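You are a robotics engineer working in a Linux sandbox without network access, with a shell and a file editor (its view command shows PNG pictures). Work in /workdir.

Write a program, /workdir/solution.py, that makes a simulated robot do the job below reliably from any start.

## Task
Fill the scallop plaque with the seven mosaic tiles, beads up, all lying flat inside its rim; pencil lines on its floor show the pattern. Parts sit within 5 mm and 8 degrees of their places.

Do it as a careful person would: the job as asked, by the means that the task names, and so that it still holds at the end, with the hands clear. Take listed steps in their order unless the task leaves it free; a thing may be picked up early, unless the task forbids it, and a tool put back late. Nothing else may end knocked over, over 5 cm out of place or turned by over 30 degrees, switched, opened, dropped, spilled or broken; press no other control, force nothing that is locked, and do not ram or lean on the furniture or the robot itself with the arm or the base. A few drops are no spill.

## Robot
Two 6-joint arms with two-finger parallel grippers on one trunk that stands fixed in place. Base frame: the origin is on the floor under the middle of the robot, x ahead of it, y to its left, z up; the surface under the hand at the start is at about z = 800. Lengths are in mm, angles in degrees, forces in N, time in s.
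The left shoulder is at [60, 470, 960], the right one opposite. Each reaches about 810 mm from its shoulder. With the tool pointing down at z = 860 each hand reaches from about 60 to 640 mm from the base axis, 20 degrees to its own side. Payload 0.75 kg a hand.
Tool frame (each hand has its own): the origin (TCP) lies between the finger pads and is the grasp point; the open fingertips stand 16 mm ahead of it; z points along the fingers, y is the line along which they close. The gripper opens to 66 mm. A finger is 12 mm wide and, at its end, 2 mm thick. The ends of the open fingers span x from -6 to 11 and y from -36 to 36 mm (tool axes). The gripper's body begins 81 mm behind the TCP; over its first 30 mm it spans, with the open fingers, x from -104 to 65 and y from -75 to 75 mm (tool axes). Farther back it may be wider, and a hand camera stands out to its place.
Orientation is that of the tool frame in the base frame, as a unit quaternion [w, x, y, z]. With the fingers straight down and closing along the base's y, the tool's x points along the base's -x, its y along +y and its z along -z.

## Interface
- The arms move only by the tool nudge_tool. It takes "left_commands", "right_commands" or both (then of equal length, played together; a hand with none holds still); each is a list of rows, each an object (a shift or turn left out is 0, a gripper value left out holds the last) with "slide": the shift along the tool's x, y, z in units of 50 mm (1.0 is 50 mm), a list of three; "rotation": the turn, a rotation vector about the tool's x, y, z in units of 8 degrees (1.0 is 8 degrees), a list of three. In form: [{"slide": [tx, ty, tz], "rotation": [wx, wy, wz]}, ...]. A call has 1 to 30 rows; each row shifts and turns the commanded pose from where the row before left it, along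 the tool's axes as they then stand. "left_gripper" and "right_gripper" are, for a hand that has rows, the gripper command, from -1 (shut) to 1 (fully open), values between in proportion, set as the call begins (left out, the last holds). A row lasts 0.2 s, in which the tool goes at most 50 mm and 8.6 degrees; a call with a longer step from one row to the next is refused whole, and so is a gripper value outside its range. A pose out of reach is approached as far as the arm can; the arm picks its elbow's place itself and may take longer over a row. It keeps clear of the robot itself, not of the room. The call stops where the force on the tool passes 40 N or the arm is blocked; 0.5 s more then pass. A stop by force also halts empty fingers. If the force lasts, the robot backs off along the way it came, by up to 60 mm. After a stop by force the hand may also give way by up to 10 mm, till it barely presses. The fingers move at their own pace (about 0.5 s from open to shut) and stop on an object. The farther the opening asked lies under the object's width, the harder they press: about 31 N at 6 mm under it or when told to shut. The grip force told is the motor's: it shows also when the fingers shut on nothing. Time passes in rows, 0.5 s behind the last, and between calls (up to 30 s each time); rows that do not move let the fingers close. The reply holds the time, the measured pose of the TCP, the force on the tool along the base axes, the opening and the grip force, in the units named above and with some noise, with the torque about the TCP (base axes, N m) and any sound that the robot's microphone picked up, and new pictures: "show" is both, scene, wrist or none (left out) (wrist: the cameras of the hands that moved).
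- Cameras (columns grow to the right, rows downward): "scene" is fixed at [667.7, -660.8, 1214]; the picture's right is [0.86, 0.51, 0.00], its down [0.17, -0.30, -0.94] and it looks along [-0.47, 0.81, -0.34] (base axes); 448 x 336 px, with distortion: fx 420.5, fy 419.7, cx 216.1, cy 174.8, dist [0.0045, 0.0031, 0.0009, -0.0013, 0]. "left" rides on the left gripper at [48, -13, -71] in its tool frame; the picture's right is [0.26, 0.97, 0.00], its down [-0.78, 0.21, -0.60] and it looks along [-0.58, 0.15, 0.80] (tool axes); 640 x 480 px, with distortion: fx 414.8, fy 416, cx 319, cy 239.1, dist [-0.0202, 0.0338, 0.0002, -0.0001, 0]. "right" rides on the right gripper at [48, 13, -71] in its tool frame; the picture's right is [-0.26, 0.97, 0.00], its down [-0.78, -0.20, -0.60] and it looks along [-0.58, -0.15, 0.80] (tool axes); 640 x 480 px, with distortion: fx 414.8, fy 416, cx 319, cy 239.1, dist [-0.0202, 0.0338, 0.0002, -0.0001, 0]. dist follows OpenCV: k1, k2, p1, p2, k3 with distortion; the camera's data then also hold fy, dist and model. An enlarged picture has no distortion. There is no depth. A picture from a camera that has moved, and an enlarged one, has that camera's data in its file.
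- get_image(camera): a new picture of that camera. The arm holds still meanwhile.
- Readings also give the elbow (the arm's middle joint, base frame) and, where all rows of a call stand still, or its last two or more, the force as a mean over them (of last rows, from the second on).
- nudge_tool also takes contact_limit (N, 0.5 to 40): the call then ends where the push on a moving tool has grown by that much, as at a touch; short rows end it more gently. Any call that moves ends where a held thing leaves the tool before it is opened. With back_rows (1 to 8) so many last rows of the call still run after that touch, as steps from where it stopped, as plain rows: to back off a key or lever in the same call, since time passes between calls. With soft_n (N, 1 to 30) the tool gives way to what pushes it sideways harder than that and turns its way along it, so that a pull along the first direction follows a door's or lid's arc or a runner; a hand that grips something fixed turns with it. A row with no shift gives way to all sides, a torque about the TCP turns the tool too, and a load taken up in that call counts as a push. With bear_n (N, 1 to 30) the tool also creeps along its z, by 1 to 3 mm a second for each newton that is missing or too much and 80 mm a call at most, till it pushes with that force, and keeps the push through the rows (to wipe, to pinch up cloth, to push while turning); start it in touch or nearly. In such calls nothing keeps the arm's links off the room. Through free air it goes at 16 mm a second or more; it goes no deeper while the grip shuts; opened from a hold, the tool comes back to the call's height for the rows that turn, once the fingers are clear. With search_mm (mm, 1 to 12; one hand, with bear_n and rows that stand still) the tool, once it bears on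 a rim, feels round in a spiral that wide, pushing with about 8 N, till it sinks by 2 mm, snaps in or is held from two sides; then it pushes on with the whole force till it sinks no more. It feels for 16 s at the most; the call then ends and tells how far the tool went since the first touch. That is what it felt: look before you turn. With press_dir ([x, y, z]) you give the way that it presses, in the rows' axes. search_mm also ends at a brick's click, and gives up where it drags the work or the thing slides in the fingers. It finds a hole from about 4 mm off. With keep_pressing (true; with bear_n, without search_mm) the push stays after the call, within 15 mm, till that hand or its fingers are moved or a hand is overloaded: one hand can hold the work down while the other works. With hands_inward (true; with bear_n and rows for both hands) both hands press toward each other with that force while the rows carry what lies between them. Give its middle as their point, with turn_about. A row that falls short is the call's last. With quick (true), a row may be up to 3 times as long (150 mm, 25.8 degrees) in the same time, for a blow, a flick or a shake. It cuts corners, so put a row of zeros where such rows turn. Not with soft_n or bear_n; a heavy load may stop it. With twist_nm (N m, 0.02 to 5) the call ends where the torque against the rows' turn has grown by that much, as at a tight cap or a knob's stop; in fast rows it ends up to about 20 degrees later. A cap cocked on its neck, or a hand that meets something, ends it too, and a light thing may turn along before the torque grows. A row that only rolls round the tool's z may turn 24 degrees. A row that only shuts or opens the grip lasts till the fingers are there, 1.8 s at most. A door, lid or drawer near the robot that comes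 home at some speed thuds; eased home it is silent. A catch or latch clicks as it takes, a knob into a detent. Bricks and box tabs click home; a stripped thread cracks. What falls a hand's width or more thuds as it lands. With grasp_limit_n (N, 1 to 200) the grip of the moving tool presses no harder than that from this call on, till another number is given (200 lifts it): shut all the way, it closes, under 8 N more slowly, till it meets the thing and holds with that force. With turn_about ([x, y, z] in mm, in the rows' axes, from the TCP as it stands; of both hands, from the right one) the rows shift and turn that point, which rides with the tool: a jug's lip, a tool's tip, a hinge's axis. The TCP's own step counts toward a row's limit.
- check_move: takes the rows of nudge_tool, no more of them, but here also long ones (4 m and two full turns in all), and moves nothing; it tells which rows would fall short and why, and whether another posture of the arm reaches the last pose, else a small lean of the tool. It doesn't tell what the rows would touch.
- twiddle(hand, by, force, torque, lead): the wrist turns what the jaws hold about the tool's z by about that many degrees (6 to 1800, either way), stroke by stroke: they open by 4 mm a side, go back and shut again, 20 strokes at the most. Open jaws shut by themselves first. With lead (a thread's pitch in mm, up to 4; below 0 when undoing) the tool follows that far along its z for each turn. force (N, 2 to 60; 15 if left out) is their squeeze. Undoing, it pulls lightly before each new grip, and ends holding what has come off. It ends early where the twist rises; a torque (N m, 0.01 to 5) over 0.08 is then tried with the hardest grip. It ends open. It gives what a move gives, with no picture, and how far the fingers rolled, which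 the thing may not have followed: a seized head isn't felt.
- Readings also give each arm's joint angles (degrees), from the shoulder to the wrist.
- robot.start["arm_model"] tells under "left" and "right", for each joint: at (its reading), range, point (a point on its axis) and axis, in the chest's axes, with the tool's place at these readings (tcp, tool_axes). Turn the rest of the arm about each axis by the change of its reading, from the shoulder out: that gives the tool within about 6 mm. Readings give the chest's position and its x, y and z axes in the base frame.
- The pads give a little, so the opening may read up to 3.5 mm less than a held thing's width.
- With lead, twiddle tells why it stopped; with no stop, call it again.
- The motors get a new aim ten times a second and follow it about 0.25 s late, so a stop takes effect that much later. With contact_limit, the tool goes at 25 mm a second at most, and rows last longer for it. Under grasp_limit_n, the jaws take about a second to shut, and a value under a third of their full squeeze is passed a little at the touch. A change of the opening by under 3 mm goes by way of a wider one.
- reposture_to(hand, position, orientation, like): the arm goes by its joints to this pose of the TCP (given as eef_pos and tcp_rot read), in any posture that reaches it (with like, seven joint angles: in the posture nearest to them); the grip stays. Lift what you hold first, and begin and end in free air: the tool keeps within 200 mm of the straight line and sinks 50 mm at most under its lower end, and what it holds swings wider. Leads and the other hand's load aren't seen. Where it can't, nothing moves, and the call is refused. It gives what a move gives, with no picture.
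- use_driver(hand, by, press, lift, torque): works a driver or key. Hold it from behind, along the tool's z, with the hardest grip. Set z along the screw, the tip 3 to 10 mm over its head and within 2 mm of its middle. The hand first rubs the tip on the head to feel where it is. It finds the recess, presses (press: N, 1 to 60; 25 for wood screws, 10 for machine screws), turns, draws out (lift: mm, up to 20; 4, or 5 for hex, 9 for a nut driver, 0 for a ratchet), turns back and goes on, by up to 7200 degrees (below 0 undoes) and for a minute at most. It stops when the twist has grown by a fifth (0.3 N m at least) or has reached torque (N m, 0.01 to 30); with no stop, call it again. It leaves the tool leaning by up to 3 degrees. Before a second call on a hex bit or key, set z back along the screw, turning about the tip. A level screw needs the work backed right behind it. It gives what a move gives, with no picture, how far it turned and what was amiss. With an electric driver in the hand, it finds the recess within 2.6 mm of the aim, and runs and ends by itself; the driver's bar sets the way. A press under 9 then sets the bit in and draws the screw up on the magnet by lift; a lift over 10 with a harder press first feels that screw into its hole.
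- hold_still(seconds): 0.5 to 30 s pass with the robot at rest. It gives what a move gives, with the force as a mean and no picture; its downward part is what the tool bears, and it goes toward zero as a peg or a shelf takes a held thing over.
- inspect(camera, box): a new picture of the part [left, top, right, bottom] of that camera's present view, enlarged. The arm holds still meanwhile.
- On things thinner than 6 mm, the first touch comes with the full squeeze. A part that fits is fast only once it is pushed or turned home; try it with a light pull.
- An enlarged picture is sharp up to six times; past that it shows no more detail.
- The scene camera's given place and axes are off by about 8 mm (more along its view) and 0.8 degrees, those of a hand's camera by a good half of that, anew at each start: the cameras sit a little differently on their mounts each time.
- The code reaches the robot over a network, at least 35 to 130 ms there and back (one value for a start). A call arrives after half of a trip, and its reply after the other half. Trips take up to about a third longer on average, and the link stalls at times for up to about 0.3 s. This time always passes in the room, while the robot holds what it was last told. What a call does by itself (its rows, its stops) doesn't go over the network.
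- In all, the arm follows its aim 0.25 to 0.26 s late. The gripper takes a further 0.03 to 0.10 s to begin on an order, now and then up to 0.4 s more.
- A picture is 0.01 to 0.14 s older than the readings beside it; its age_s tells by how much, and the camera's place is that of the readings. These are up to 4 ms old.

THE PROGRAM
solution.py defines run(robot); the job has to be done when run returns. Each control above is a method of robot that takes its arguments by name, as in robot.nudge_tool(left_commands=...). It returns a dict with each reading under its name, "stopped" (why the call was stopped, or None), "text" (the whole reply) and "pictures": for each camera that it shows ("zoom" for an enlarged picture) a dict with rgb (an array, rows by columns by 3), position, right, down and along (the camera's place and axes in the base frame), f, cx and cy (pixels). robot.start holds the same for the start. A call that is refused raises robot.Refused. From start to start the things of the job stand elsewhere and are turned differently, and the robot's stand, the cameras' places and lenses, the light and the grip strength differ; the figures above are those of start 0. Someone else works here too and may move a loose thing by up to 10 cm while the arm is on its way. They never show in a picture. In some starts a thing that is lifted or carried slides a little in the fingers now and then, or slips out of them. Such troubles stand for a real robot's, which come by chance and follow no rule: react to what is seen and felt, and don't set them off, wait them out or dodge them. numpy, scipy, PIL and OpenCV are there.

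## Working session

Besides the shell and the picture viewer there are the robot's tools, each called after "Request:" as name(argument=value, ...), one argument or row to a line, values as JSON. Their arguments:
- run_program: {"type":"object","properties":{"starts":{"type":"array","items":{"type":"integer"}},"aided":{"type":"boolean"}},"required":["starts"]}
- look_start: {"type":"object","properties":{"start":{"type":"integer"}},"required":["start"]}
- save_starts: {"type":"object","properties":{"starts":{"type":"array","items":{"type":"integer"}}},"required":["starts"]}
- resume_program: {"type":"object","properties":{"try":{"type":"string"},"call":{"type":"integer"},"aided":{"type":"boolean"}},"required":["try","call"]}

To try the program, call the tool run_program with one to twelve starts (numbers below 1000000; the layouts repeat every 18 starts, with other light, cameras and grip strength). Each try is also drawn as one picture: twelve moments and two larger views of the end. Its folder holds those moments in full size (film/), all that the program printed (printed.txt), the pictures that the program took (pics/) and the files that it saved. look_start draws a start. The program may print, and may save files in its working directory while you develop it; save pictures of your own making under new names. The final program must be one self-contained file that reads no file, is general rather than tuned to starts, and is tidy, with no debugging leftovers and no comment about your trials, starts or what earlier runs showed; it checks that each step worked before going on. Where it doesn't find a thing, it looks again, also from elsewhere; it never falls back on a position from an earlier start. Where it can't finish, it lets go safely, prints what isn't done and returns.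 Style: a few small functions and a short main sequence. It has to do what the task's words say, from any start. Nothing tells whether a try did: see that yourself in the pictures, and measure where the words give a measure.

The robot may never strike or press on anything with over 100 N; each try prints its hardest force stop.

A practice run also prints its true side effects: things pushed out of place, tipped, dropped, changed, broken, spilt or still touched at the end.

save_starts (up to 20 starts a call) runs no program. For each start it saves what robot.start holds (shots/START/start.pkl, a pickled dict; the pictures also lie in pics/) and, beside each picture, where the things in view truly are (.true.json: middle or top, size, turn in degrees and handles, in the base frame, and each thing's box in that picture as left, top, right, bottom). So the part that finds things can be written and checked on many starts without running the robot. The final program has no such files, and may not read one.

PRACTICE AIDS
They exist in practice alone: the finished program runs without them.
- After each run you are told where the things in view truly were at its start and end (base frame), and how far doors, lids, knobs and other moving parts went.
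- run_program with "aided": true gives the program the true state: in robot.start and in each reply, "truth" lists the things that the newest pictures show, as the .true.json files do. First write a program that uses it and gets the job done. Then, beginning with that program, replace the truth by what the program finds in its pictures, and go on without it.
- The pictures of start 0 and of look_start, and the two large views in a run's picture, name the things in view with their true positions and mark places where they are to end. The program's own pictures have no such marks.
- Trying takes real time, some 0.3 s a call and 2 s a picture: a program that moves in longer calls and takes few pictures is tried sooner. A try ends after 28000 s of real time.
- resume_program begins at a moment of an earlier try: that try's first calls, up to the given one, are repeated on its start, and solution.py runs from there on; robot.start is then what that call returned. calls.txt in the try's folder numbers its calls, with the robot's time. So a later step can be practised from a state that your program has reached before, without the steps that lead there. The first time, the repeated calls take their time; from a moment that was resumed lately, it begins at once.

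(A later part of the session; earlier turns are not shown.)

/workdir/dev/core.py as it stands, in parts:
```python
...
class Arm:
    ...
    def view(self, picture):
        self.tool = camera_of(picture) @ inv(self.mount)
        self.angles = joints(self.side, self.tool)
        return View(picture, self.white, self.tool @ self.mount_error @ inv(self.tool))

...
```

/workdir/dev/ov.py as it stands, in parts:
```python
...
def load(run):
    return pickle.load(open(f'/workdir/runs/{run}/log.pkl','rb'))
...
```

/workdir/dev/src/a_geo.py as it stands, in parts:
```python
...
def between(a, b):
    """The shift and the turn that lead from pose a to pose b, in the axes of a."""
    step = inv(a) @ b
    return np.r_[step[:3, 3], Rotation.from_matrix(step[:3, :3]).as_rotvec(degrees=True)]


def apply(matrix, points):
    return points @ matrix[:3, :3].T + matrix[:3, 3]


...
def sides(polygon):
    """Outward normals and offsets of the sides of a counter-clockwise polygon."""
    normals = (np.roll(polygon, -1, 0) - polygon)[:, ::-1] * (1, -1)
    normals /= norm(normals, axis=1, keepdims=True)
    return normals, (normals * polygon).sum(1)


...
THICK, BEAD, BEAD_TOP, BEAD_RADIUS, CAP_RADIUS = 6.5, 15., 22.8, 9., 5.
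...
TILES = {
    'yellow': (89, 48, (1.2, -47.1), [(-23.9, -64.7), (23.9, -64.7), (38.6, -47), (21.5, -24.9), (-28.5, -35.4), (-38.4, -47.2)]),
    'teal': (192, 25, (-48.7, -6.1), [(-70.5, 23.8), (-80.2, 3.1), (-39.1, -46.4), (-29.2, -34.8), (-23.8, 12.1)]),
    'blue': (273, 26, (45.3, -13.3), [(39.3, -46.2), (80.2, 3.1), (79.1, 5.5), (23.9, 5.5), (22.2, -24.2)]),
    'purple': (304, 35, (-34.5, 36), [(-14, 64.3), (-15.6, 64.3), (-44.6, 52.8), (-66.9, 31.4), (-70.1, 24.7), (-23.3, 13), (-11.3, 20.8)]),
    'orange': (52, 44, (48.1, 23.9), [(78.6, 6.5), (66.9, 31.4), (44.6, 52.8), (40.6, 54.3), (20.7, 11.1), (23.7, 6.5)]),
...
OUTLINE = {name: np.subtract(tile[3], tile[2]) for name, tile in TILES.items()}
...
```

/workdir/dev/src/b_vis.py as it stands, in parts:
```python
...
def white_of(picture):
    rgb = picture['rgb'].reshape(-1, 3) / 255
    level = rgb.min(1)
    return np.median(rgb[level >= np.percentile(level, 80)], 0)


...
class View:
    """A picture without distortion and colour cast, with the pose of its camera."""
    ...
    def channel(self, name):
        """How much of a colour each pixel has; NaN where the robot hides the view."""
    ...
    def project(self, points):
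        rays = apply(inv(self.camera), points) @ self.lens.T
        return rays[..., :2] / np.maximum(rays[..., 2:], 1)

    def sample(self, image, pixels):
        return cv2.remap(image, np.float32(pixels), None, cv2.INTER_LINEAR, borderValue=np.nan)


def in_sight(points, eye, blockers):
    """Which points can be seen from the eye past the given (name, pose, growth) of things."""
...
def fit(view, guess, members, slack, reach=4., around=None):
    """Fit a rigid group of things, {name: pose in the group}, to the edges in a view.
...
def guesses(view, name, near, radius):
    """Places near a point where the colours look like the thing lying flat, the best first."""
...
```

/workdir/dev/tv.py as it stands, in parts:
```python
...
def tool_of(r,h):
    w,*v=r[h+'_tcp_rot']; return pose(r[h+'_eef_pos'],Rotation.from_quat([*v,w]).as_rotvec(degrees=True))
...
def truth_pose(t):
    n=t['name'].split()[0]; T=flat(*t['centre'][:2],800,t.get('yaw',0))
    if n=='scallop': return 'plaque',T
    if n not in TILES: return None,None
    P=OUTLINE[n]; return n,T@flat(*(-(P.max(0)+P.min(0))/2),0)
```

```bash
cd /workdir/dev; cat src/x_gl.py; cat t4.py; cat tv.py; cat ov.py
```

```text
PLAY = np.array((.14, .85, .5, .12, .28, .13))
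class Ctl:
    def __init__(s): s.c = np.array((0, -1.3, -.2, 0, 0, 0.))
    def aim(s, v, a, goal):
        s.before = a.angles; q = joints(a.side, goal); s.v = v
        if v == 0: return q + (a.aim - a.angles).clip(-4, 4)
        s.way = np.clip((q - a.angles) / .12, -1, 1)
        return q + s.c + PLAY * s.way
    def learn(s, a, g):
        lead = a.aim - a.angles; m = np.clip((a.angles - s.before) / .12, -1, 1)
        obs = abs(m) * (lead - PLAY * np.sign(m)) + (1 - abs(m)) * s.c.clip(lead - PLAY, lead + PLAY)
        s.c = s.c + g * (obs - s.c)
def run(robot):
    seed = int(abs(robot.start['left_contact_force'][0]*100 + robot.start['right_contact_force'][1]*1000 + robot.start['pictures']['left']['f']*10))
    rng = np.random.default_rng(seed)
    arms = {s: Arm(robot, s) for s in SHOULDER}; ctl = {s: Ctl() for s in arms}
    for a in arms.values(): a.take_over()
    arms['right'].step(flat(330, -470, 1040) @ DOWN)
    rec = _L['rec'] = []
    def both(tag, goals, v, g, rest=2, pure=False):
        k = {}; aims = {s: ctl[s].aim(v, a, goals[s]) for s, a in arms.items()}
        n = max(int(max(norm(d[:3]) / 35, norm(d[3:]) / 7, abs(aims[s] - a.aim).max() / 7)) + 1 for s, a in arms.items() for d in [between(tool_at(s, a.aim), tool_at(s, aims[s]))])
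        for s, a in arms.items():
            if pure is not False and pure != 0:
                T = tool_at(s, a.aim); T[:3, 3] += (goals[s][:3, 3] - a.tool[:3, 3]) * pure; aims[s] = joints(s, T)
            path = [tool_at(s, q) for q in np.linspace(a.aim, aims[s], n + 1)]
            k[s + '_commands'] = [{'slide': (d[:3] / 50).tolist(), 'rotation': (d[3:] / 8 * (not pure)).tolist()} for d in (between(p, q) for p, q in zip(path, path[1:]))] + [{}] * rest
            a.aim = np.array(aims[s])
        r = robot.nudge_tool(**k)
        for s, a in arms.items(): a.read(r); ctl[s].learn(a, g)
        rec.append((tag, {s: a.aim.copy() for s, a in arms.items()}, {k: v for k, v in r.items() if k not in ('pictures', 'text')}, goals))
    for trial in range(7):
        goal = {}
        for s, a in arms.items():
            while True:
                T = flat(*SHOULDER[s][:2], 870, -20 * (1 if s == 'left' else -1)) @ flat(rng.uniform(300, 640), 0, 0, rng.uniform(-50, 50)) @ DOWN @ pose(turn=(0, rng.choice([0, 0, 9, -9, 17, -17, -24]), 0))
                if strain(s, T) < 3 and strain(s, up(62) @ T) < 4: break
            goal[s] = T
        for variant, (v, g, pure) in enumerate([(0, 1, 0), (1, .7, 0), (1, .4, 0), (1, .7, (.7, .7, 1))]):
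            both((trial, variant, 62), {s: up(62) @ goal[s] for s in arms}, 1, 1)
            off = {s: flat(*rng.normal(0, 2, 2), 0) for s in arms}
            both((trial, variant, 40), {s: up(40) @ off[s] @ goal[s] for s in arms}, v, 1)
            for h in (30, 23, 17, 12.5, 9, 5.5, 2):
                both((trial, variant, h), {s: up(h) @ goal[s] for s in arms}, v, g, pure=pure if h < 15 else False)
from tv import *
def overlap(view,name,place):
    top=at_height(OUTLINE[name],THICK); grid=np.stack(np.meshgrid(*[np.arange(-60,60,1.)]*2,[THICK]),-1)[:,:,0]
    normals,offsets=sides(OUTLINE[name]); out=(grid[...,:2]@normals.T-offsets).max(-1)
    lv=(view.sample(view.channel(name),view.project(apply(place,grid)))>.38)*1.; ok=~np.isnan(view.sample(view.channel(name),view.project(apply(place,grid))))
    clear=in_sight(apply(place,grid).reshape(-1,3)+(0,0,.5),view.camera[:3,3],[(name,place,-.3)]).reshape(ok.shape)
    low=grid-(0,0,THICK); 
    eye=apply(inv(place),view.camera[:3,3]); low=grid+(grid-eye)*THICK/(eye[2]-THICK); outl=(low[...,:2]@normals.T-offsets).max(-1)
    ins=(out<0)&ok&clear; outs=(out>0)&(outl>0)&(out<12)&ok&clear
    return 1-((1-lv[ins]).sum()+lv[outs].sum())/max(ins.sum(),1)
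rows=[]
for n in range(int(sys.argv[1]),int(sys.argv[2])):
    s=pickle.load(open(f'../shots/{n}/start.pkl','rb'))
    for h in ('left','right'):
        T=dict(truth_pose(t) for t in json.load(open(f'../shots/{n}/pics/000_{h}.true.json'))['things'])
        p=s['pictures'][h]; v=View(p,white_of(p)); tool=tool_of(s,h)
        F,q,c=fit(v,tool,{'fingers':np.eye(4)},(4,4,4,.2,.2,.2),5.)
        v=View(p,white_of(p),tool@inv(F))
        for name in TILES:
            R=[]
            for g in guesses(v,name,(430,100,800),450):
                P,q,c=fit(v,g,{name:np.eye(4)},(20,20,12,3,3,15),3.)
                e=between(T[name],P) if name in T else np.full(6,999.)
                R.append((norm(e[:2])<45 and abs(e[5])<8,norm(e[:2])<45,q,c,overlap(v,name,P),P[2,3]-800,norm(between(np.eye(4),P@inv(flat(0,0,0,yaw_of(P))))[3:5])))
            rows.append((n,h,name,R))
pickle.dump(rows,open(f'/tmp/t4_{sys.argv[1]}.pkl','wb'))
import pickle, json, sys, time
exec(open('/workdir/dev/src/a_geo.py').read()); exec(open('/workdir/dev/src/b_vis.py').read())
np.set_printoptions(precision=2, suppress=True, linewidth=200)
def tool_of(r,h):
    w,*v=r[h+'_tcp_rot']; return pose(r[h+'_eef_pos'],Rotation.from_quat([*v,w]).as_rotvec(degrees=True))
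def rgb_of(v): return np.ascontiguousarray((cv2.cvtColor(v.lab,cv2.COLOR_Lab2RGB)*255).clip(0,255).astype(np.uint8)[...,::-1])
def draw(im,v,place,members,k=1,col=(0,0,255),around=None):
    bl=[(n,place@s,-.3) for n,s in members.items() if n!='fingers']+[(n,s,m) for n,(s,m) in (around or {}).items()]
    for n,s in members.items():
        for e in EDGES[n].values():
            X=apply(place@s,e[:,:3]); X=X[in_sight(X,v.camera[:3,3],bl)]
            for u in v.project(X):
                if abs(u).max()<2000: cv2.circle(im,tuple(((u+.5)*k*16-8).round().astype(int)),8*k//2,col,-1,cv2.LINE_AA,4)
def truth_pose(t):
    n=t['name'].split()[0]; T=flat(*t['centre'][:2],800,t.get('yaw',0))
    if n=='scallop': return 'plaque',T
    if n not in TILES: return None,None
    P=OUTLINE[n]; return n,T@flat(*(-(P.max(0)+P.min(0))/2),0)
from tv import *
def load(run):
    return pickle.load(open(f'/workdir/runs/{run}/log.pkl','rb'))
def view_of(L,tag):
    (pic,white,corr),png=L['views'][tag]; return View({**pic,'rgb':cv2.imdecode(png,1)},white,corr)
def overlay(L,n,k=1,plain=False):
    tag=[t for t in L['views'] if t[0]==n][0]; v=view_of(L,tag); im=cv2.resize(rgb_of(v),None,fx=k,fy=k,interpolation=cv2.INTER_CUBIC); best={}
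    for t,fn,guess,members,slack,reach,around,r in L['fits']:
        key=tuple(members)
        if t==tag and (key not in best or r[1]*r[2]**.5>best[key][0][1]*best[key][0][2]**.5): best[key]=(r,members,around)
    y=0
    for key,(r,members,around) in best.items():
        if not plain: draw(im,v,r[0],members,k,(0,0,255) if 'plaque' in key else (0,255,0),around)
        y+=16; cv2.putText(im,f'{n} {key[0]} {r[1]:.2f} {r[2]}',(4,im.shape[0]-y),0,.5,(0,255,255),1)
    return im
if __name__=='__main__':
    L=load(sys.argv[1]); cols=int(sys.argv[2]); k=2 if 'x2' in sys.argv else 1
    ims=[overlay(L,int(n),k,'plain' in sys.argv) for n in sys.argv[3:] if n.isdigit()]
    if 'top' in sys.argv: ims=[im[:300*k] for im in ims]
    while len(ims)%cols: ims.append(ims[0]*0)
    cv2.imwrite('v.png',np.vstack([np.hstack(ims[i:i+cols]) for i in range(0,len(ims),cols)]))
```

```bash
cd /workdir; ls runs; ls runs/010_start*; cat runs/010_start0/printed.txt; cut -c1-220 runs/010_start0/trace.txt | head -120
```

```text
002_start1
003_start0
004_start14
005_start0
006_start0
007_start0
008_start2
009_start0
009_start9
010_start0
010_start3
010_start7
010_start9
011_start0
011_start3
011_start9
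012_start0
012_start3
012_start9
runs/010_start0:
calls.txt
film
film.png
log.pkl
pics
printed.txt
solution.py
trace.txt

runs/010_start3:
calls.txt
film
film.png
log.pkl
pics
printed.txt
solution.py
trace.txt

runs/010_start7:
calls.txt
film
film.png
log.pkl
pics
printed.txt
solution.py
trace.txt

runs/010_start9:
calls.txt
film
film.png
log.pkl
pics
printed.txt
solution.py
trace.txt
the yellow tile does not go in
laid [] missing []
calls 122 robot s 110.8 real s 178 cpu 12
[0 0]  locate blue [401.8 363.2 796.8  -0.8  -0.8 -19.8] 0.86
[0 0]  locate orange [377.6 432.3 794.1   0.5   0.9   3.9] 0.82
[0 0]  locate pink [524.1 441.7 795.5   0.4  -0.9  67.7] 0.80
[0 0]  locate yellow [398.5  12.6 793.5   2.    1.1  38.5] 0.78
[0 0]  locate teal [ 305.8 -138.2  792.1    0.8    2.8  -22. ] 0.83
[0 0]  locate purple [ 441.9 -136.9  786.6    1.2    1.6   -1.3] 0.67
[3 10]    step r [ 330. -470. 1040.] err [3.8 1.8 1.8] [ 0.1  0.3 -0.1] lead [-0.3, -1.14, -0.11, -0.13, -0.12, -0.41] F [8.3, 1.5, 4.7] 66.1
[4 12]    step l [ 400.4  150.4 1071.2] err [ 1.4  0.  -0.9] [ 0.4  0.1 -0.2] lead [-0.01, -0.74, 0.04, -0.21, -0.41, -0.11] F [-10.1, 8.8, -6.1] 66.1
[5 12]  locate plaque [414.4 157.3 800.8  -0.3   1.8   9.1] 0.93
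[6 14]    step l [ 400.1  380.5 1071.2] err [ 2.8 -1.7 -5.1] [-0.1  1.2 -0.1] lead [0.15, -1.91, 0.3, 0.02, -0.46, 0.01] F [9.6, -0.2, 3.3] 66.1
[7 14]  locate green [307.1 295.3 802.9  -0.9   2.1   4.2] 0.82
[8 18]    step l [ 330.  470. 1040.] err [ 0.5 -1.1  0.7] [-0.2 -0.6  0.3] lead [0.26, -1.57, 0.1, 0.21, 0.05, 0.37] F [7.2, -0.1, 3.7] 66.1
[9 21]    step r [ 379.9 -159.5 1071.2] err [ 0.6 -2.   4.1] [ 0.4 -0.  -0.2] lead [0.03, -0.79, 0.2, -0.36, -0.39, -0.25] F [-9.1, -11.4, -8.4] 66.1
[11 23]    step r [ 380.   -71.8 1045.5] err [ 1.3 -1.7  3.2] [ 0.1 -0.8  0.4] lead [-0.02, -0.34, 0.04, 0.23, -0.09, 0.24] F [2.1, 3.6, 4.6] 66.1
[12 23] ROUTE yellow [398.5  12.6 800.    0.    0.   38.5] 16 cost 3.1 left 270 -9 None
[13 27]    step r [ 330. -470. 1040.] err [ 2.   2.  -5.1] [0.3 1.  0.5] lead [-0.21, -1.63, 0.33, -0.18, -0.08, 0.43] F [7.2, 0.8, 3.7] 66.1
[14 31]    step l [375.7  41.3 916.2] err [-1.6  8.   6.5] [ 0.2 -0.3 -0.3] lead [-0.04, 0.3, -1.82, -0.02, 0.13, -0.22] F [-6.9, 9.7, 0.0] 66.1
[15 32]    step l [375.7  41.3 916.2] err [ 0.3 -1.  -0.1] [ 0.  -0.2  0.2] lead [0.07, 0.14, -1.57, -0.25, 0.12, 0.11] F [-7.0, 9.8, -1.1] 66.1
[16 32]  locate yellow [407.2   9.2 796.5   0.3   1.7  41.8] 0.84
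[17 34]    step l [408.9   8.3 849.7] err [ 0.2 -2.2 -1.4] [-0.2 -0.1 -0.6] lead [0.14, -0.17, -1.35, -0.13, 0.51, -0.53] F [-9.8, 12.2, 0.1] 66.1
[18 34]  locate yellow [406.7   8.8 799.2   1.    1.5  42.1] 0.77
[19 35]    step l [408.4   7.6 846.4] err [ 1.3 -0.5  0.3] [-0.4  0.1  0.6] lead [-0.02, -0.28, -1.09, 0.18, 0.57, -0.1] F [-9.2, 11.4, 0.0] 37.1
[20 36]    step l [408.4   7.6 830.4] err [ 3.4 -1.3  4.5] [-0.4 -0.2  0.6] lead [-0.22, -0.31, -0.19, 0.23, 0.2, 0.29] F [2.0, -2.1, 3.9] 37.1
[21 36]    step l [408.4   7.6 826.4] err [ 0.8  0.9 -0.7] [ 0.2 -0.  -0. ] lead [-0.3, -0.41, -0.15, 0.1, 0.11, 0.24] F [2.1, -2.1, 3.0] 37.1
[22 36]  locate yellow [407.    9.6 799.2   1.    1.4  42.1] 0.72
[24 40]    step l [408.7   8.2 887. ] err [ -5.8   6.4 -27.6] [ 2.3  1.7 -0.2] lead [-0.19, -2.18, -2.09, 0.18, 0.86, 0.05] F [-0.4, 1.2, -5.1] 16.4
[25 41]    step l [408.7   8.2 887. ] err [-0.3 -1.2  0.1] [ 0.5  0.2 -0.1] lead [-0.05, -2.86, -0.78, 0.03, -0.25, 0.12] F [-1.8, 1.1, -5.9] 16.4
[26 41]  hold yellow bead [2.5 0.1 8.4] axis [-8.5 -0.7] yaw 90.2 0.69 144
[26 41] ENTRY yellow [ 0.   3.5 -0. ] clear 2.98
[27 43]    step l [422.6 113.2 893.1] err [ 2.8 -3.7  6.2] [-0.6 -0.9 -0. ] lead [0.1, -2.58, -0.03, -0.13, -0.05, 0.19] F [9.6, -9.5, -1.1] 16.4
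[28 44]    step l [422.6 113.2 893.1] err [ 1.6 -1.4  4.4] [-0.4 -0.5 -0.2] lead [0.08, -2.32, 0.35, -0.11, -0.09, -0.05] F [7.6, -7.0, -1.9] 16.4
[29 44]  hold yellow bead [2.5 0.3 8.5] axis [-8.5 -0. ] yaw 89.8 0.57 144
[29 44]  track yellow [-5.5  1.1 56.3 -0.7 -1.  -1.5] clear -2.7 plaque [418.7 159.3 800.3   0.2   1.3  10. ] 0.62 216
[30 46]    step l [429.  115.2 871.3] err [-0.4 -0.5 16.5] [-1.  -1.3 -0.3] lead [0.2, -0.11, -0.19, -0.27, -0.2, -0.08] F [0.1, -1.4, 2.8] 16.4
[31 47]    step l [429.  115.2 871.3] err [-0.6  1.7 -3.2] [0.1 0.2 0. ] lead [0.06, -0.22, -0.65, -0.16, 0.1, -0.27] F [-2.5, 2.6, 2.3] 16.4
[32 48]    step l [429.  115.2 871.3] err [-0.5  1.4 -2.9] [0.2 0.3 0.1] lead [-0.05, -0.42, -0.87, -0.06, 0.15, -0.32] F [-8.3, 7.5, -0.9] 16.4
[33 48]  hold yellow bead [2.5 0.3 8.5] axis [-8.7  0.1] yaw 89.8 0.60 145
[33 48]  track yellow [-1.4  5.3 27.1  0.5  0.4  0. ] clear 3.1 plaque [419.6 159.3 800.3   0.1   1.3  10. ] 0.87 206
[34 49]    step l [429.5 115.4 855.3] err [ 3.1 -2.8  6.5] [-0.2 -0.4  0.4] lead [0.03, -0.32, 0.28, -0.34, -0.55, 0.34] F [2.2, -1.0, 3.1] 16.4
[35 50]    step l [429.5 115.4 855.3] err [-0.1 -0.5 -1.2] [-0.2 -0.2 -0.1] lead [0.09, -0.3, -0.04, -0.33, 0.02, 0.24] F [1.6, -1.7, 3.6] 16.4
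[36 50]  hold yellow bead [2.5 0.3 8.5] axis [-8.8  0.1] yaw 89.8 0.57 144
[36 50]  track yellow [-0.6  2.9 12.6 -0.  -0.2 -0.1] clear 2.2 plaque [419.8 159.5 800.1   0.1   1.3  10.1] 0.82 209
[37 51]    step l [429.6 115.6 850.1] err [-1.2 -0.2  0.2] [-0.2  0.4 -0.1] lead [0.07, -0.26, -0.15, 0.08, -0.12, -0.06] F [-0.3, -1.2, 4.0] 16.4
[38 52]    step l [429.6 115.6 850.1] err [-1.   0.8 -2.5] [ 0.3  0.4 -0.2] lead [0.05, -0.56, -0.12, 0.12, -0.39, -0.28] F [-5.8, 5.7, 0.8] 16.4
[39 53]    step l [429.6 115.6 850.1] err [-0.1  0.6 -2.5] [0.2 0.3 0.1] lead [-0.01, -0.86, -0.1, 0.17, -0.4, -0.24] F [-1.2, 1.3, 1.0] 16.4
[40 53]  hold yellow bead [2.5 0.3 8.4] axis [-8.9  0.1] yaw 89.9 0.57 145
[40 53]  track yellow [-0.3  4.8  6.4  0.3  0.2  0.2] clear 3.5 plaque [420.2 158.8 800.    0.1   1.2  10. ] 0.77 167
[41 54]    step l [429.9 114.8 850. ] err [-0.2  1.3 -2.4] [0.1 0.2 0.3] lead [-0.06, -1.02, -0.33, 0.12, -0.18, -0.05] F [-1.3, 1.6, -0.5] 16.4
[42 55]    step l [429.9 114.8 850. ] err [-0.5  1.4 -2.3] [0.2 0.3 0.2] lead [-0.14, -1.16, -0.54, 0.12, -0.14, 0.11] F [-6.6, 4.7, -1.8] 16.4
[43 56]    step l [429.9 114.8 850. ] err [-0.4  1.1 -2. ] [ 0.1  0.2 -0.1] lead [-0.2, -1.27, -0.76, 0.14, -0.04, -0.04] F [-3.7, 4.1, -2.4] 16.4
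[44 56]  hold yellow bead [2.5 0.3 8.4] axis [-8.8  0.1] yaw 89.9 0.60 145
[44 56]  track yellow [-0.2  4.6  6.9  0.2  0.1 -0. ] clear 3.5 plaque [420.  158.9 799.8   0.1   1.2   9.9] 0.77 167
[45 57]    step l [429.7 114.9 849.9] err [-0.1 -0.8 -0.1] [ 0.3 -0.  -0.1] lead [-0.02, -1.5, -0.37, -0.18, -0.42, 0.14] F [1.6, 0.3, -1.5] 16.4
[46 58]    step l [429.7 114.9 849.9] err [ 0.9 -2.4 -0.1] [-0.2 -0.6 -0.1] lead [0.23, -1.6, -0.22, -0.46, 0.09, 0.36] F [6.2, -5.8, -0.3] 16.4
[47 58]    step l [429.7 114.9 849.9] err [ 0.2 -1.2 -0.2] [-0.1  0.  -0. ] lead [0.28, -1.74, -0.01, -0.34, 0.1, 0.31] F [2.9, -3.7, -2.9] 16.4
[48 58]  hold yellow bead [2.5 0.3 8.4] axis [-8.9  0.1] yaw 89.8 0.60 145
[48 58]  track yellow [-0.1  1.7  8.2 -0.   0.1 -0.2] clear 1.7 plaque [419.8 159.3 800.4   0.    1.2  10. ] 0.81 188
[49 60]    step l [429.4 115.4 840.5] err [-0.6 -0.2  4.8] [-0.2 -0.  -0.2] lead [0.28, -1.18, -0.04, -0.13, -0.28, 0.03] F [6.1, -5.1, 0.3] 16.4
[50 60]  hold yellow bead [2.5 0.3 8.4] axis [-8.8  0.1] yaw 89.9 0.58 145
[50 60]  track yellow [-0.9  3.5  4.1 -0.3 -0.  -0. ] clear 2.3 plaque [420.2 159.1 800.    0.1   1.2  10. ] 0.78 161
[51 61]    step l [430.1 115.2 855. ] err [ -3.1   3.1 -10.3] [0.3 0.8 0. ] lead [0.14, -1.78, -1.14, 0.19, 0.59, -0.21] F [-2.6, 1.3, -4.4] 16.4
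[52 62]    step l [430.1 115.2 855. ] err [-0.8  0.8 -3.6] [ 0.1  0.7 -0.1] lead [-0.02, -2.27, -1.0, 0.64, 0.26, -0.59] F [-2.8, 2.2, -4.6] 16.4
[53 63]    step l [430.1 115.2 855. ] err [ 1.4  1.6 -1.4] [0.5 0.1 0.2] lead [-0.15, -2.63, -0.6, 0.25, -0.2, -0.29] F [2.7, -1.9, -4.3] 16.4
[54 63]  hold yellow bead [2.5 0.3 8.5] axis [-9.1  0.2] yaw 89.8 0.61 145
[54 63]  track yellow [ 1.8  5.5 12.3  0.9  0.1  0.3] clear 2.9 plaque [420.4 158.3 800.7  -0.    1.2   9.9] 0.78 172
[55 64]    step l [430.  114.5 850.9] err [ 3.5 -0.7  3.2] [-0.  -0.6  0.5] lead [-0.15, -2.6, 0.11, -0.27, -0.36, 0.45] F [10.0, -8.4, -2.2] 16.4
[56 65]    step l [430.  114.5 850.9] err [-0.1 -0.3  0.6] [ 0.  -0.2 -0.2] lead [-0.05, -2.49, 0.05, -0.47, -0.27, 0.38] F [8.9, -8.2, -1.9] 16.4
[57 65]    step l [430.  114.5 850.9] err [-0.5 -0.6  0.7] [-0.1 -0.1 -0.2] lead [0.01, -2.35, -0.05, -0.39, -0.18, 0.23] F [4.1, -3.9, -4.0] 16.4
[58 65]  hold yellow bead [2.5 0.3 8.5] axis [-9.   0.1] yaw 89.8 0.59 145
[58 65]  track yellow [-0.5  1.8  9.9 -0.2 -0.2 -0.4] clear 1.6 plaque [419.6 159.3 800.2  -0.1   1.3  10.1] 0.83 209
[59 67]    step l [429.4 115.5 850.4] err [-0.9 -1.5  1.3] [-0.2 -0.1 -0.1] lead [0.2, -2.15, -0.22, -0.27, 0.01, 0.21] F [4.8, -5.5, -2.2] 16.4
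[60 68]    step l [429.4 115.5 850.4] err [-0.3 -0.5  1.3] [-0.2  0.1 -0.1] lead [0.16, -2.02, -0.2, 0.04, -0.07, -0.08] F [1.9, -2.6, -2.8] 16.4
[61 68]    step l [429.4 115.5 850.4] err [0.3 0.3 1.2] [-0.1 -0.   0.2] lead [0.11, -1.88, -0.22, 0.06, -0.11, 0.07] F [2.2, -1.8, -2.3] 16.4
[62 68]  hold yellow bead [2.5 0.3 8.5] axis [-9.1  0.1] yaw 89.9 0.60 145
[62 68]  track yellow [-0.1  4.3 10.4  0.   0.   0.3] clear 3.3 plaque [420.  159.  800.1   0.    1.3  10. ] 0.79 165
[63 70]    step l [429.8 115.2 850.3] err [-0.1  0.7  1.5] [ 0.  -0.   0.4] lead [0.07, -1.62, -0.36, -0.02, -0.24, 0.42] F [-3.3, 2.3, -2.9] 16.4
[64 71]    step l [429.8 115.2 850.3] err [0.2 0.4 2.2] [-0.  -0.1  0.1] lead [0.04, -1.33, -0.41, -0.1, -0.35, 0.5] F [-5.6, 4.5, -2.9] 16.4
[65 71]    step l [429.8 115.2 850.3] err [0.3 0.2 2.5] [-0.1 -0.1 -0.1] lead [-0.02, -1.07, -0.37, -0.04, -0.55, 0.32] F [-6.4, 5.2, -0.8] 16.4
[66 71]  hold yellow bead [2.5 0.3 8.5] axis [-9.   0.1] yaw 89.8 0.59 145
[66 71]  track yellow [ 0.3  3.  11.1 -0.2 -0.1 -0.2] clear 2.3 plaque [419.9 159.5 800.3  -0.    1.2  10. ] 0.81 182
[67 73]    step l [429.4 115.7 840.5] err [ 4.  -3.1  9.3] [-1.1 -1.  -0.1] lead [-0.09, -0.33, 0.09, 0.09, -0.31, 0.1] F [1.5, -2.0, 3.2] 16.4
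[68 73]  hold yellow bead [2.6 0.3 8.3] axis [-8.9 -0.1] yaw 89.9 0.56 156
[68 73]  track yellow [ 3.6 -0.6  8.4 -1.2 -1.1 -0.1] clear -2.4 plaque [419.6 159.4 800.4  -0.1   1.2  10.1] 0.82 211
[69 74]    step l [429.6 115.6 855.5] err [-2.5  1.5 -6.7] [ 0.3  0.5 -0.1] lead [-0.04, -0.68, -0.64, 0.22, 0.18, -0.2] F [-6.2, 5.2, -0.5] 16.4
[70 75]    step l [429.6 115.6 855.5] err [-1.1  0.  -2.5] [ 0.4  0.6 -0.1] lead [-0.0, -1.18, -0.23, 0.29, -0.45, -0.25] F [-6.4, 6.4, -1.7] 16.4
[71 76]    step l [429.6 115.6 855.5] err [ 0.6 -0.4 -2.1] [0.3 0.2 0.1] lead [0.04, -1.7, 0.3, 0.09, -0.81, 0.06] F [0.7, -1.3, -0.8] 16.4
[72 76]  hold yellow bead [2.5 0.3 8.5] axis [-8.9  0.1] yaw 89.8 0.59 145
[72 76]  track yellow [ 0.2  3.3 11.7  0.3  0.4 -0. ] clear 2.7 plaque [419.7 159.2 800.4  -0.1   1.2  10.1] 0.82 184
[73 77]    step l [429.5 115.5 850.6] err [ 1.1  0.4 -1.6] [-0.  -0.2  0.2] lead [0.0, -1.75, 0.04, -0.05, -0.25, 0.19] F [7.7, -5.3, 0.1] 16.4
[74 78]    step l [429.5 115.5 850.6] err [ 0.8  0.4 -1.7] [-0.  -0.2  0.2] lead [-0.03, -1.84, -0.17, -0.19, 0.23, 0.35] F [4.7, -3.2, -1.3] 16.4
[75 79]    step l [429.5 115.5 850.6] err [-1.5  0.9 -2.1] [ 0.3  0.3 -0. ] lead [0.01, -1.93, -0.41, -0.21, 0.17, 0.4] F [1.1, -0.4, -3.5] 16.4
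[76 79]  hold yellow bead [2.5 0.3 8.4] axis [-8.9  0.1] yaw 89.8 0.59 145
[76 79]  track yellow [-1.7  5.1  7.4  0.2  0.2  0. ] clear 2.8 plaque [420.1 159.1 800.    0.1   1.2  10. ] 0.78 169
[77 80]    step l [429.9 115.2 850.1] err [-2.3  0.8 -1.1] [-0.   0.3 -0.3] lead [0.04, -1.79, -0.88, -0.02, 0.2, -0.06] F [-3.2, 2.8, -4.3] 16.4
[78 81]    step l [429.9 115.2 850.1] err [-0.3 -0.4  1.1] [-0.1 -0.  -0. ] lead [0.06, -1.63, -0.95, 0.08, 0.23, -0.11] F [-3.3, 4.0, -2.8] 16.4
[79 82]    step l [429.9 115.2 850.1] err [ 0.7 -0.9  2.2] [-0.3 -0.2 -0. ] lead [0.05, -1.44, -0.86, 0.18, 0.29, -0.19] F [-5.1, 4.0, -2.9] 16.4
[80 82]  hold yellow bead [2.5 0.3 8.5] axis [-8.9  0.1] yaw 89.8 0.58 145
[80 82]  track yellow [ 0.6  2.  10.8 -0.2 -0.2 -0.1] clear 1.5 plaque [419.8 159.3 800.1   0.    1.2  10. ] 0.83 211
[81 83]    step l [429.6 115.5 850.2] err [ 0.9 -1.   2.3] [-0.2 -0.2 -0.1] lead [0.07, -1.34, -0.64, 0.22, 0.25, -0.23] F [-1.7, 1.3, -2.4] 16.4
[82 83]    step l [429.6 115.5 850.2] err [ 1.3 -0.7  2.4] [-0.2 -0.2 -0.1] lead [0.01, -1.23, -0.36, 0.27, 0.14, -0.38] F [4.0, -5.1, 0.5] 16.4
[83 84]    step l [429.6 115.5 850.2] err [ 1.5 -0.4  1.9] [-0.  -0.3  0.4] lead [0.01, -1.13, -0.15, 0.02, 0.16, 0.14] F [3.2, -2.3, 0.4] 16.4
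[84 84]  hold yellow bead [2.5 0.3 8.5] axis [-8.9  0.1] yaw 89.8 0.61 145
[84 84]  track yellow [ 1.3  2.9 10.6 -0.1 -0.2  0.3] clear 1.5 plaque [419.8 159.5 800.1   0.    1.2  10.1] 0.81 195
[85 86]    step l [429.4 115.6 840.2] err [ 0.8 -0.6  8.3] [-0.4 -0.4 -0. ] lead [-0.04, -0.32, 0.03, 0.1, -0.39, 0.01] F [2.0, -2.2, 2.8] 16.4
[86 86]  hold yellow bead [2.5 0.3 8.5] axis [-9.1  0.1] yaw 89.9 0.63 145
[86 86]  track yellow [ 0.4  3.2  7.4 -0.3 -0.3  0.1] clear 2.5 plaque [419.8 159.2 799.8   0.1   1.3   9.9] 0.77 165
[87 87]    step l [429.7 115.3 855. ] err [-1.9  1.3 -7.5] [ 0.2  0.2 -0. ] lead [0.01, -0.66, -0.93, 0.13, 0.6, -0.17] F [-3.6, 2.9, -0.8] 16.4
[88 88]    step l [429.7 115.3 855. ] err [-1.4  1.4 -3.3] [ 0.7  0.5 -0. ] lead [0.06, -1.09, -0.77, -0.1, 0.03, 0.03] F [-5.4, 6.0, -1.3] 16.4
[89 88]    step l [429.7 115.3 855. ] err [-1.3  0.6 -2.9] [ 0.4  0.6 -0. ] lead [0.09, -1.54, -0.53, -0.07, -0.51, 0.07] F [-2.7, 1.8, -1.1] 16.4
[90 88]  hold yellow bead [2.5 0.3 8.5] axis [-9.   0.1] yaw 89.9 0.63 145
[90 88]  track yellow [-1.4  4.9 10.9  0.5  0.4  0. ] clear 2.7 plaque [420.  158.9 800.1   0.1   1.3   9.9] 0.79 170
[91 90]    step l [429.8 115.  850.2] err [ 2.  -1.5  2.6] [-0.4 -0.5 -0. ] lead [0.09, -1.38, -0.29, -0.15, -0.26, 0.09] F [2.0, -0.9, -0.7] 16.4
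[92 90]    step l [429.8 115.  850.2] err [ 2.  -1.4  2.3] [-0.5 -0.5 -0. ] lead [0.03, -1.22, -0.17, -0.04, 0.15, -0.08] F [5.4, -4.8, 0.9] 16.4
[93 91]    step l [429.8 115.  850.2] err [ 0.  -0.7  2. ] [-0.2  0.1  0. ] lead [0.02, -1.13, 0.07, 0.16, -0.16, -0.14] F [-1.0, 1.3, -0.2] 16.4
[94 91]  hold yellow bead [2.5 0.3 8.5] axis [-8.9  0.1] yaw 89.8 0.57 144
[94 91]  track yellow [-0.2  2.4 10.6 -0.1  0.2 -0.2] clear 2.2 plaque [419.9 159.5 800.2  -0.    1.2  10. ] 0.81 181
[95 92]    step l [429.7 115.7 850.4] err [ 0.4 -1.1  1.6] [-0.1  0.1  0.1] lead [0.01, -1.18, 0.45, 0.24, -0.52, -0.1] F [4.0, -3.4, 1.9] 16.4
[96 93]    step l [429.7 115.7 850.4] err [-0.3  0.3 -0.9] [0.1 0.1 0.2] lead [-0.0, -1.24, 0.39, 0.27, -0.49, 0.11] F [4.3, -3.0, 1.9] 16.4
[97 94]    step l [429.7 115.7 850.4] err [-0.4  0.4 -1.1] [0.1 0.1 0.2] lead [-0.02, -1.29, 0.26, 0.3, -0.42, 0.31] F [0.0, -0.3, 0.5] 16.4
[98 94]  hold yellow bead [2.5 0.3 8.5] axis [-8.9  0.1] yaw 89.8 0.58 145
```

View /workdir/start0/pics/000_scene.png

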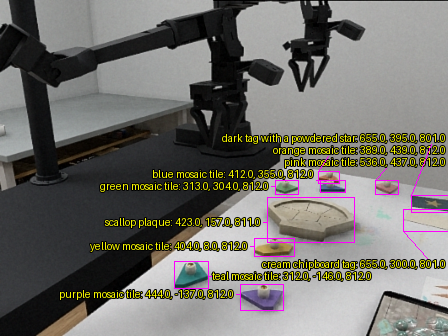

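View /workdir/start0/pics/000_right.png

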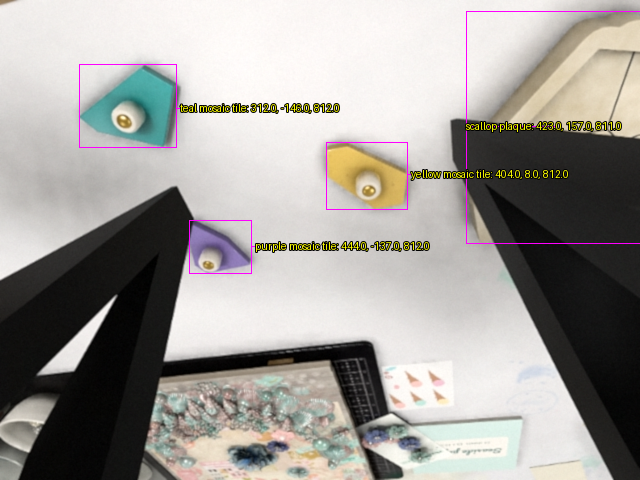

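```bash
cd /workdir/dev; cat > t5.py <<'EOF'
from tv import *
def looks(view, name, place):
    """hue of face, overlap"""
    grid=np.stack(np.meshgrid(*[np.arange(-60,60,2.)]*2,[THICK]),-1)[:,:,0]
    normals,offsets=sides(OUTLINE[name]); eye=apply(inv(place),view.camera[:3,3])
    low=grid+(grid-eye)*THICK/(eye[2]-THICK)
    out=(grid[...,:2]@normals.T-offsets).max(-1); outl=(low[...,:2]@normals.T-offsets).max(-1)
    pix=view.project(apply(place,grid))
    lv=view.sample(view.channel(name),pix); ok=~np.isnan(lv)
    ok&=in_sight(grid.reshape(-1,3)+(0,0,.5),eye,[(name,np.eye(4),-.3)]).reshape(ok.shape)
    ins=(out<0)&ok; outs=(out>0)&(outl>0)&(out<12)&ok
    lab=view.sample(view.lab,pix)[ins]
    z=np.median(lab[:,1])+1j*np.median(lab[:,2]) if len(lab) else 0
    return np.degrees(np.angle(z))%360, abs(z), 1-((lv[ins]<.38).sum()+(lv[outs]>.38).sum())/max(ins.sum(),1)
rows=[]
for n in range(int(sys.argv[1]),int(sys.argv[2])):
    s=pickle.load(open(f'../shots/{n}/start.pkl','rb'))
    for h in ('left','right'):
        T=dict(truth_pose(t) for t in json.load(open(f'../shots/{n}/pics/000_{h}.true.json'))['things'])
        p=s['pictures'][h]; v=View(p,white_of(p)); tool=tool_of(s,h)
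        F,q,c=fit(v,tool,{'fingers':np.eye(4)},(4,4,4,.2,.2,.2),5.)
        v=View(p,white_of(p),tool@inv(F))
        for name in TILES:
            for g in guesses(v,name,(430,100,800),450):
                P,q,c=fit(v,g,{name:np.eye(4)},(20,20,12,3,3,15),3.)
                e=between(T[name],P) if name in T else np.full(6,999.)
                rows.append((n,h,name,norm(e[:2])<45 and abs(e[5])<8,norm(e[:2])<45,q,c,*looks(v,name,P),P[2,3]-800))
pickle.dump(rows,open(f'/tmp/t5_{sys.argv[1]}.pkl','wb'))
EOF
python3 t5.py 0 9 & python3 t5.py 9 18; wait
python3 - <<'EOF'
import pickle,numpy as np
R=pickle.load(open('/tmp/t5_0.pkl','rb'))+pickle.load(open('/tmp/t5_9.pkl','rb'))
for name in 'yellow teal blue purple orange green pink'.split():
    T=np.array([r[5:] for r in R if r[2]==name and r[3] and r[5]>.5])
    print(name,len(T),'hue',np.percentile(T[:,2],[0,50,100]).round(0),'chroma',np.percentile(T[:,3],[0,50,100]).round(0),'ov',np.percentile(T[:,4],[0,10,50]).round(2),'cnt',T[:,1].min())
print('false places')
for r in R:
    if not r[4] and r[5]>.5: print(r[:3],np.round(r[5:],2))
print('wrong yaw with no better true')
for r in R:
    if r[4] and not r[3] and r[5]>.55:
        t=[s for s in R if s[:3]==r[:3] and s[3]]
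        b=max(t,key=lambda s:s[5]) if t else None
        if b is None or b[5]+b[9]-r[5]-r[9]<.15: print(r[:3],np.round(r[5:],2),None if b is None else np.round(b[5:],2))
EOF
```

```text
yellow 16 hue [83. 89. 91.] chroma [34. 41. 46.] ov [0.94 0.97 0.98] cnt 50.0
teal 14 hue [185. 193. 205.] chroma [11. 21. 25.] ov [0.55 0.65 0.98] cnt 123.0
blue 14 hue [269. 273. 274.] chroma [13. 22. 30.] ov [0.66 0.95 0.97] cnt 69.0
purple 16 hue [303. 304. 310.] chroma [22. 31. 35.] ov [0.77 0.96 0.98] cnt 63.0
orange 15 hue [45. 51. 54.] chroma [23. 38. 47.] ov [0.67 0.88 0.95] cnt 90.0
green 10 hue [139. 141. 143.] chroma [23. 31. 35.] ov [0.89 0.93 0.98] cnt 97.0
pink 8 hue [21. 23. 26.] chroma [18. 23. 25.] ov [0.81 0.91 0.97] cnt 44.0
false places
(1, 'left', 'pink') [  0.51 143.    45.81  20.09   0.72 -15.89]
(1, 'left', 'pink') [  0.56 143.    45.    19.54   0.66 -41.67]
(1, 'left', 'pink') [  0.58 143.    44.54  18.93   0.72 -10.96]
(1, 'right', 'pink') [ 0.5  74.   28.86 14.47  0.74 -2.62]
(2, 'left', 'pink') [  0.59 120.    51.74  42.26   0.85 -28.57]
(2, 'left', 'pink') [  0.5  135.    51.91  41.76   0.83   1.08]
(4, 'left', 'pink') [  0.51 143.    50.78  25.43   0.59 -16.09]
(6, 'left', 'orange') [  0.69 124.    50.59  36.18   0.83 -19.28]
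(8, 'right', 'pink') [  0.5  129.    42.41  16.61   0.57   5.39]
(8, 'right', 'pink') [  0.51 129.    42.69  16.4    0.57 -15.17]
(9, 'left', 'pink') [  0.53 173.    51.41  31.83   0.66  -6.36]
(9, 'left', 'pink') [  0.54 146.    50.59  34.49   0.71 -46.74]
(9, 'left', 'pink') [  0.54 144.    50.54  34.51   0.7  -49.14]
(10, 'right', 'teal') [  0.56 144.   185.19  20.71   0.46 -30.19]
(11, 'left', 'pink') [  0.55 143.    51.16  35.01   0.68 -32.6 ]
(11, 'left', 'pink') [  0.56 131.    51.21  37.27   0.73 -49.91]
(11, 'left', 'pink') [  0.59 130.    51.05  37.29   0.79 -32.12]
(12, 'right', 'pink') [ 0.51 98.   49.19 11.81  0.38  5.76]
(14, 'left', 'pink') [  0.65  98.    53.38  46.07   0.89 -15.31]
(14, 'left', 'pink') [  0.58  94.    53.27  45.53   0.79 -26.63]
(14, 'right', 'pink') [   0.53  148.     36.66   15.3     0.74 -117.43]
(15, 'left', 'pink') [  0.52 162.    52.69  44.81   0.79 -26.36]
(15, 'left', 'pink') [  0.54 121.    52.48  44.14   0.75 -11.87]
wrong yaw with no better true
(0, 'right', 'purple') [  0.69  98.   303.78  27.91   0.87 -22.21] [  0.71 115.   303.74  28.36   0.96 -16.34]
(2, 'right', 'yellow') [  0.7  139.    88.28  39.98   0.93 -30.26] [ 0.76 96.   88.31 39.86  0.99 -4.15]
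(8, 'left', 'green') [  0.76  95.   141.65  34.4    0.89  -1.45] [  0.82  97.   141.54  34.48   0.97  -8.64]
(14, 'left', 'orange') [ 0.79 91.   53.41 47.25  0.93 14.1 ] [ 0.83 90.   53.29 46.73  0.94 -2.36]
(17, 'left', 'yellow') [ 0.72 55.   90.5  37.95  0.97 -7.87] [ 0.72 50.   90.26 39.08  0.99 -2.41]
```

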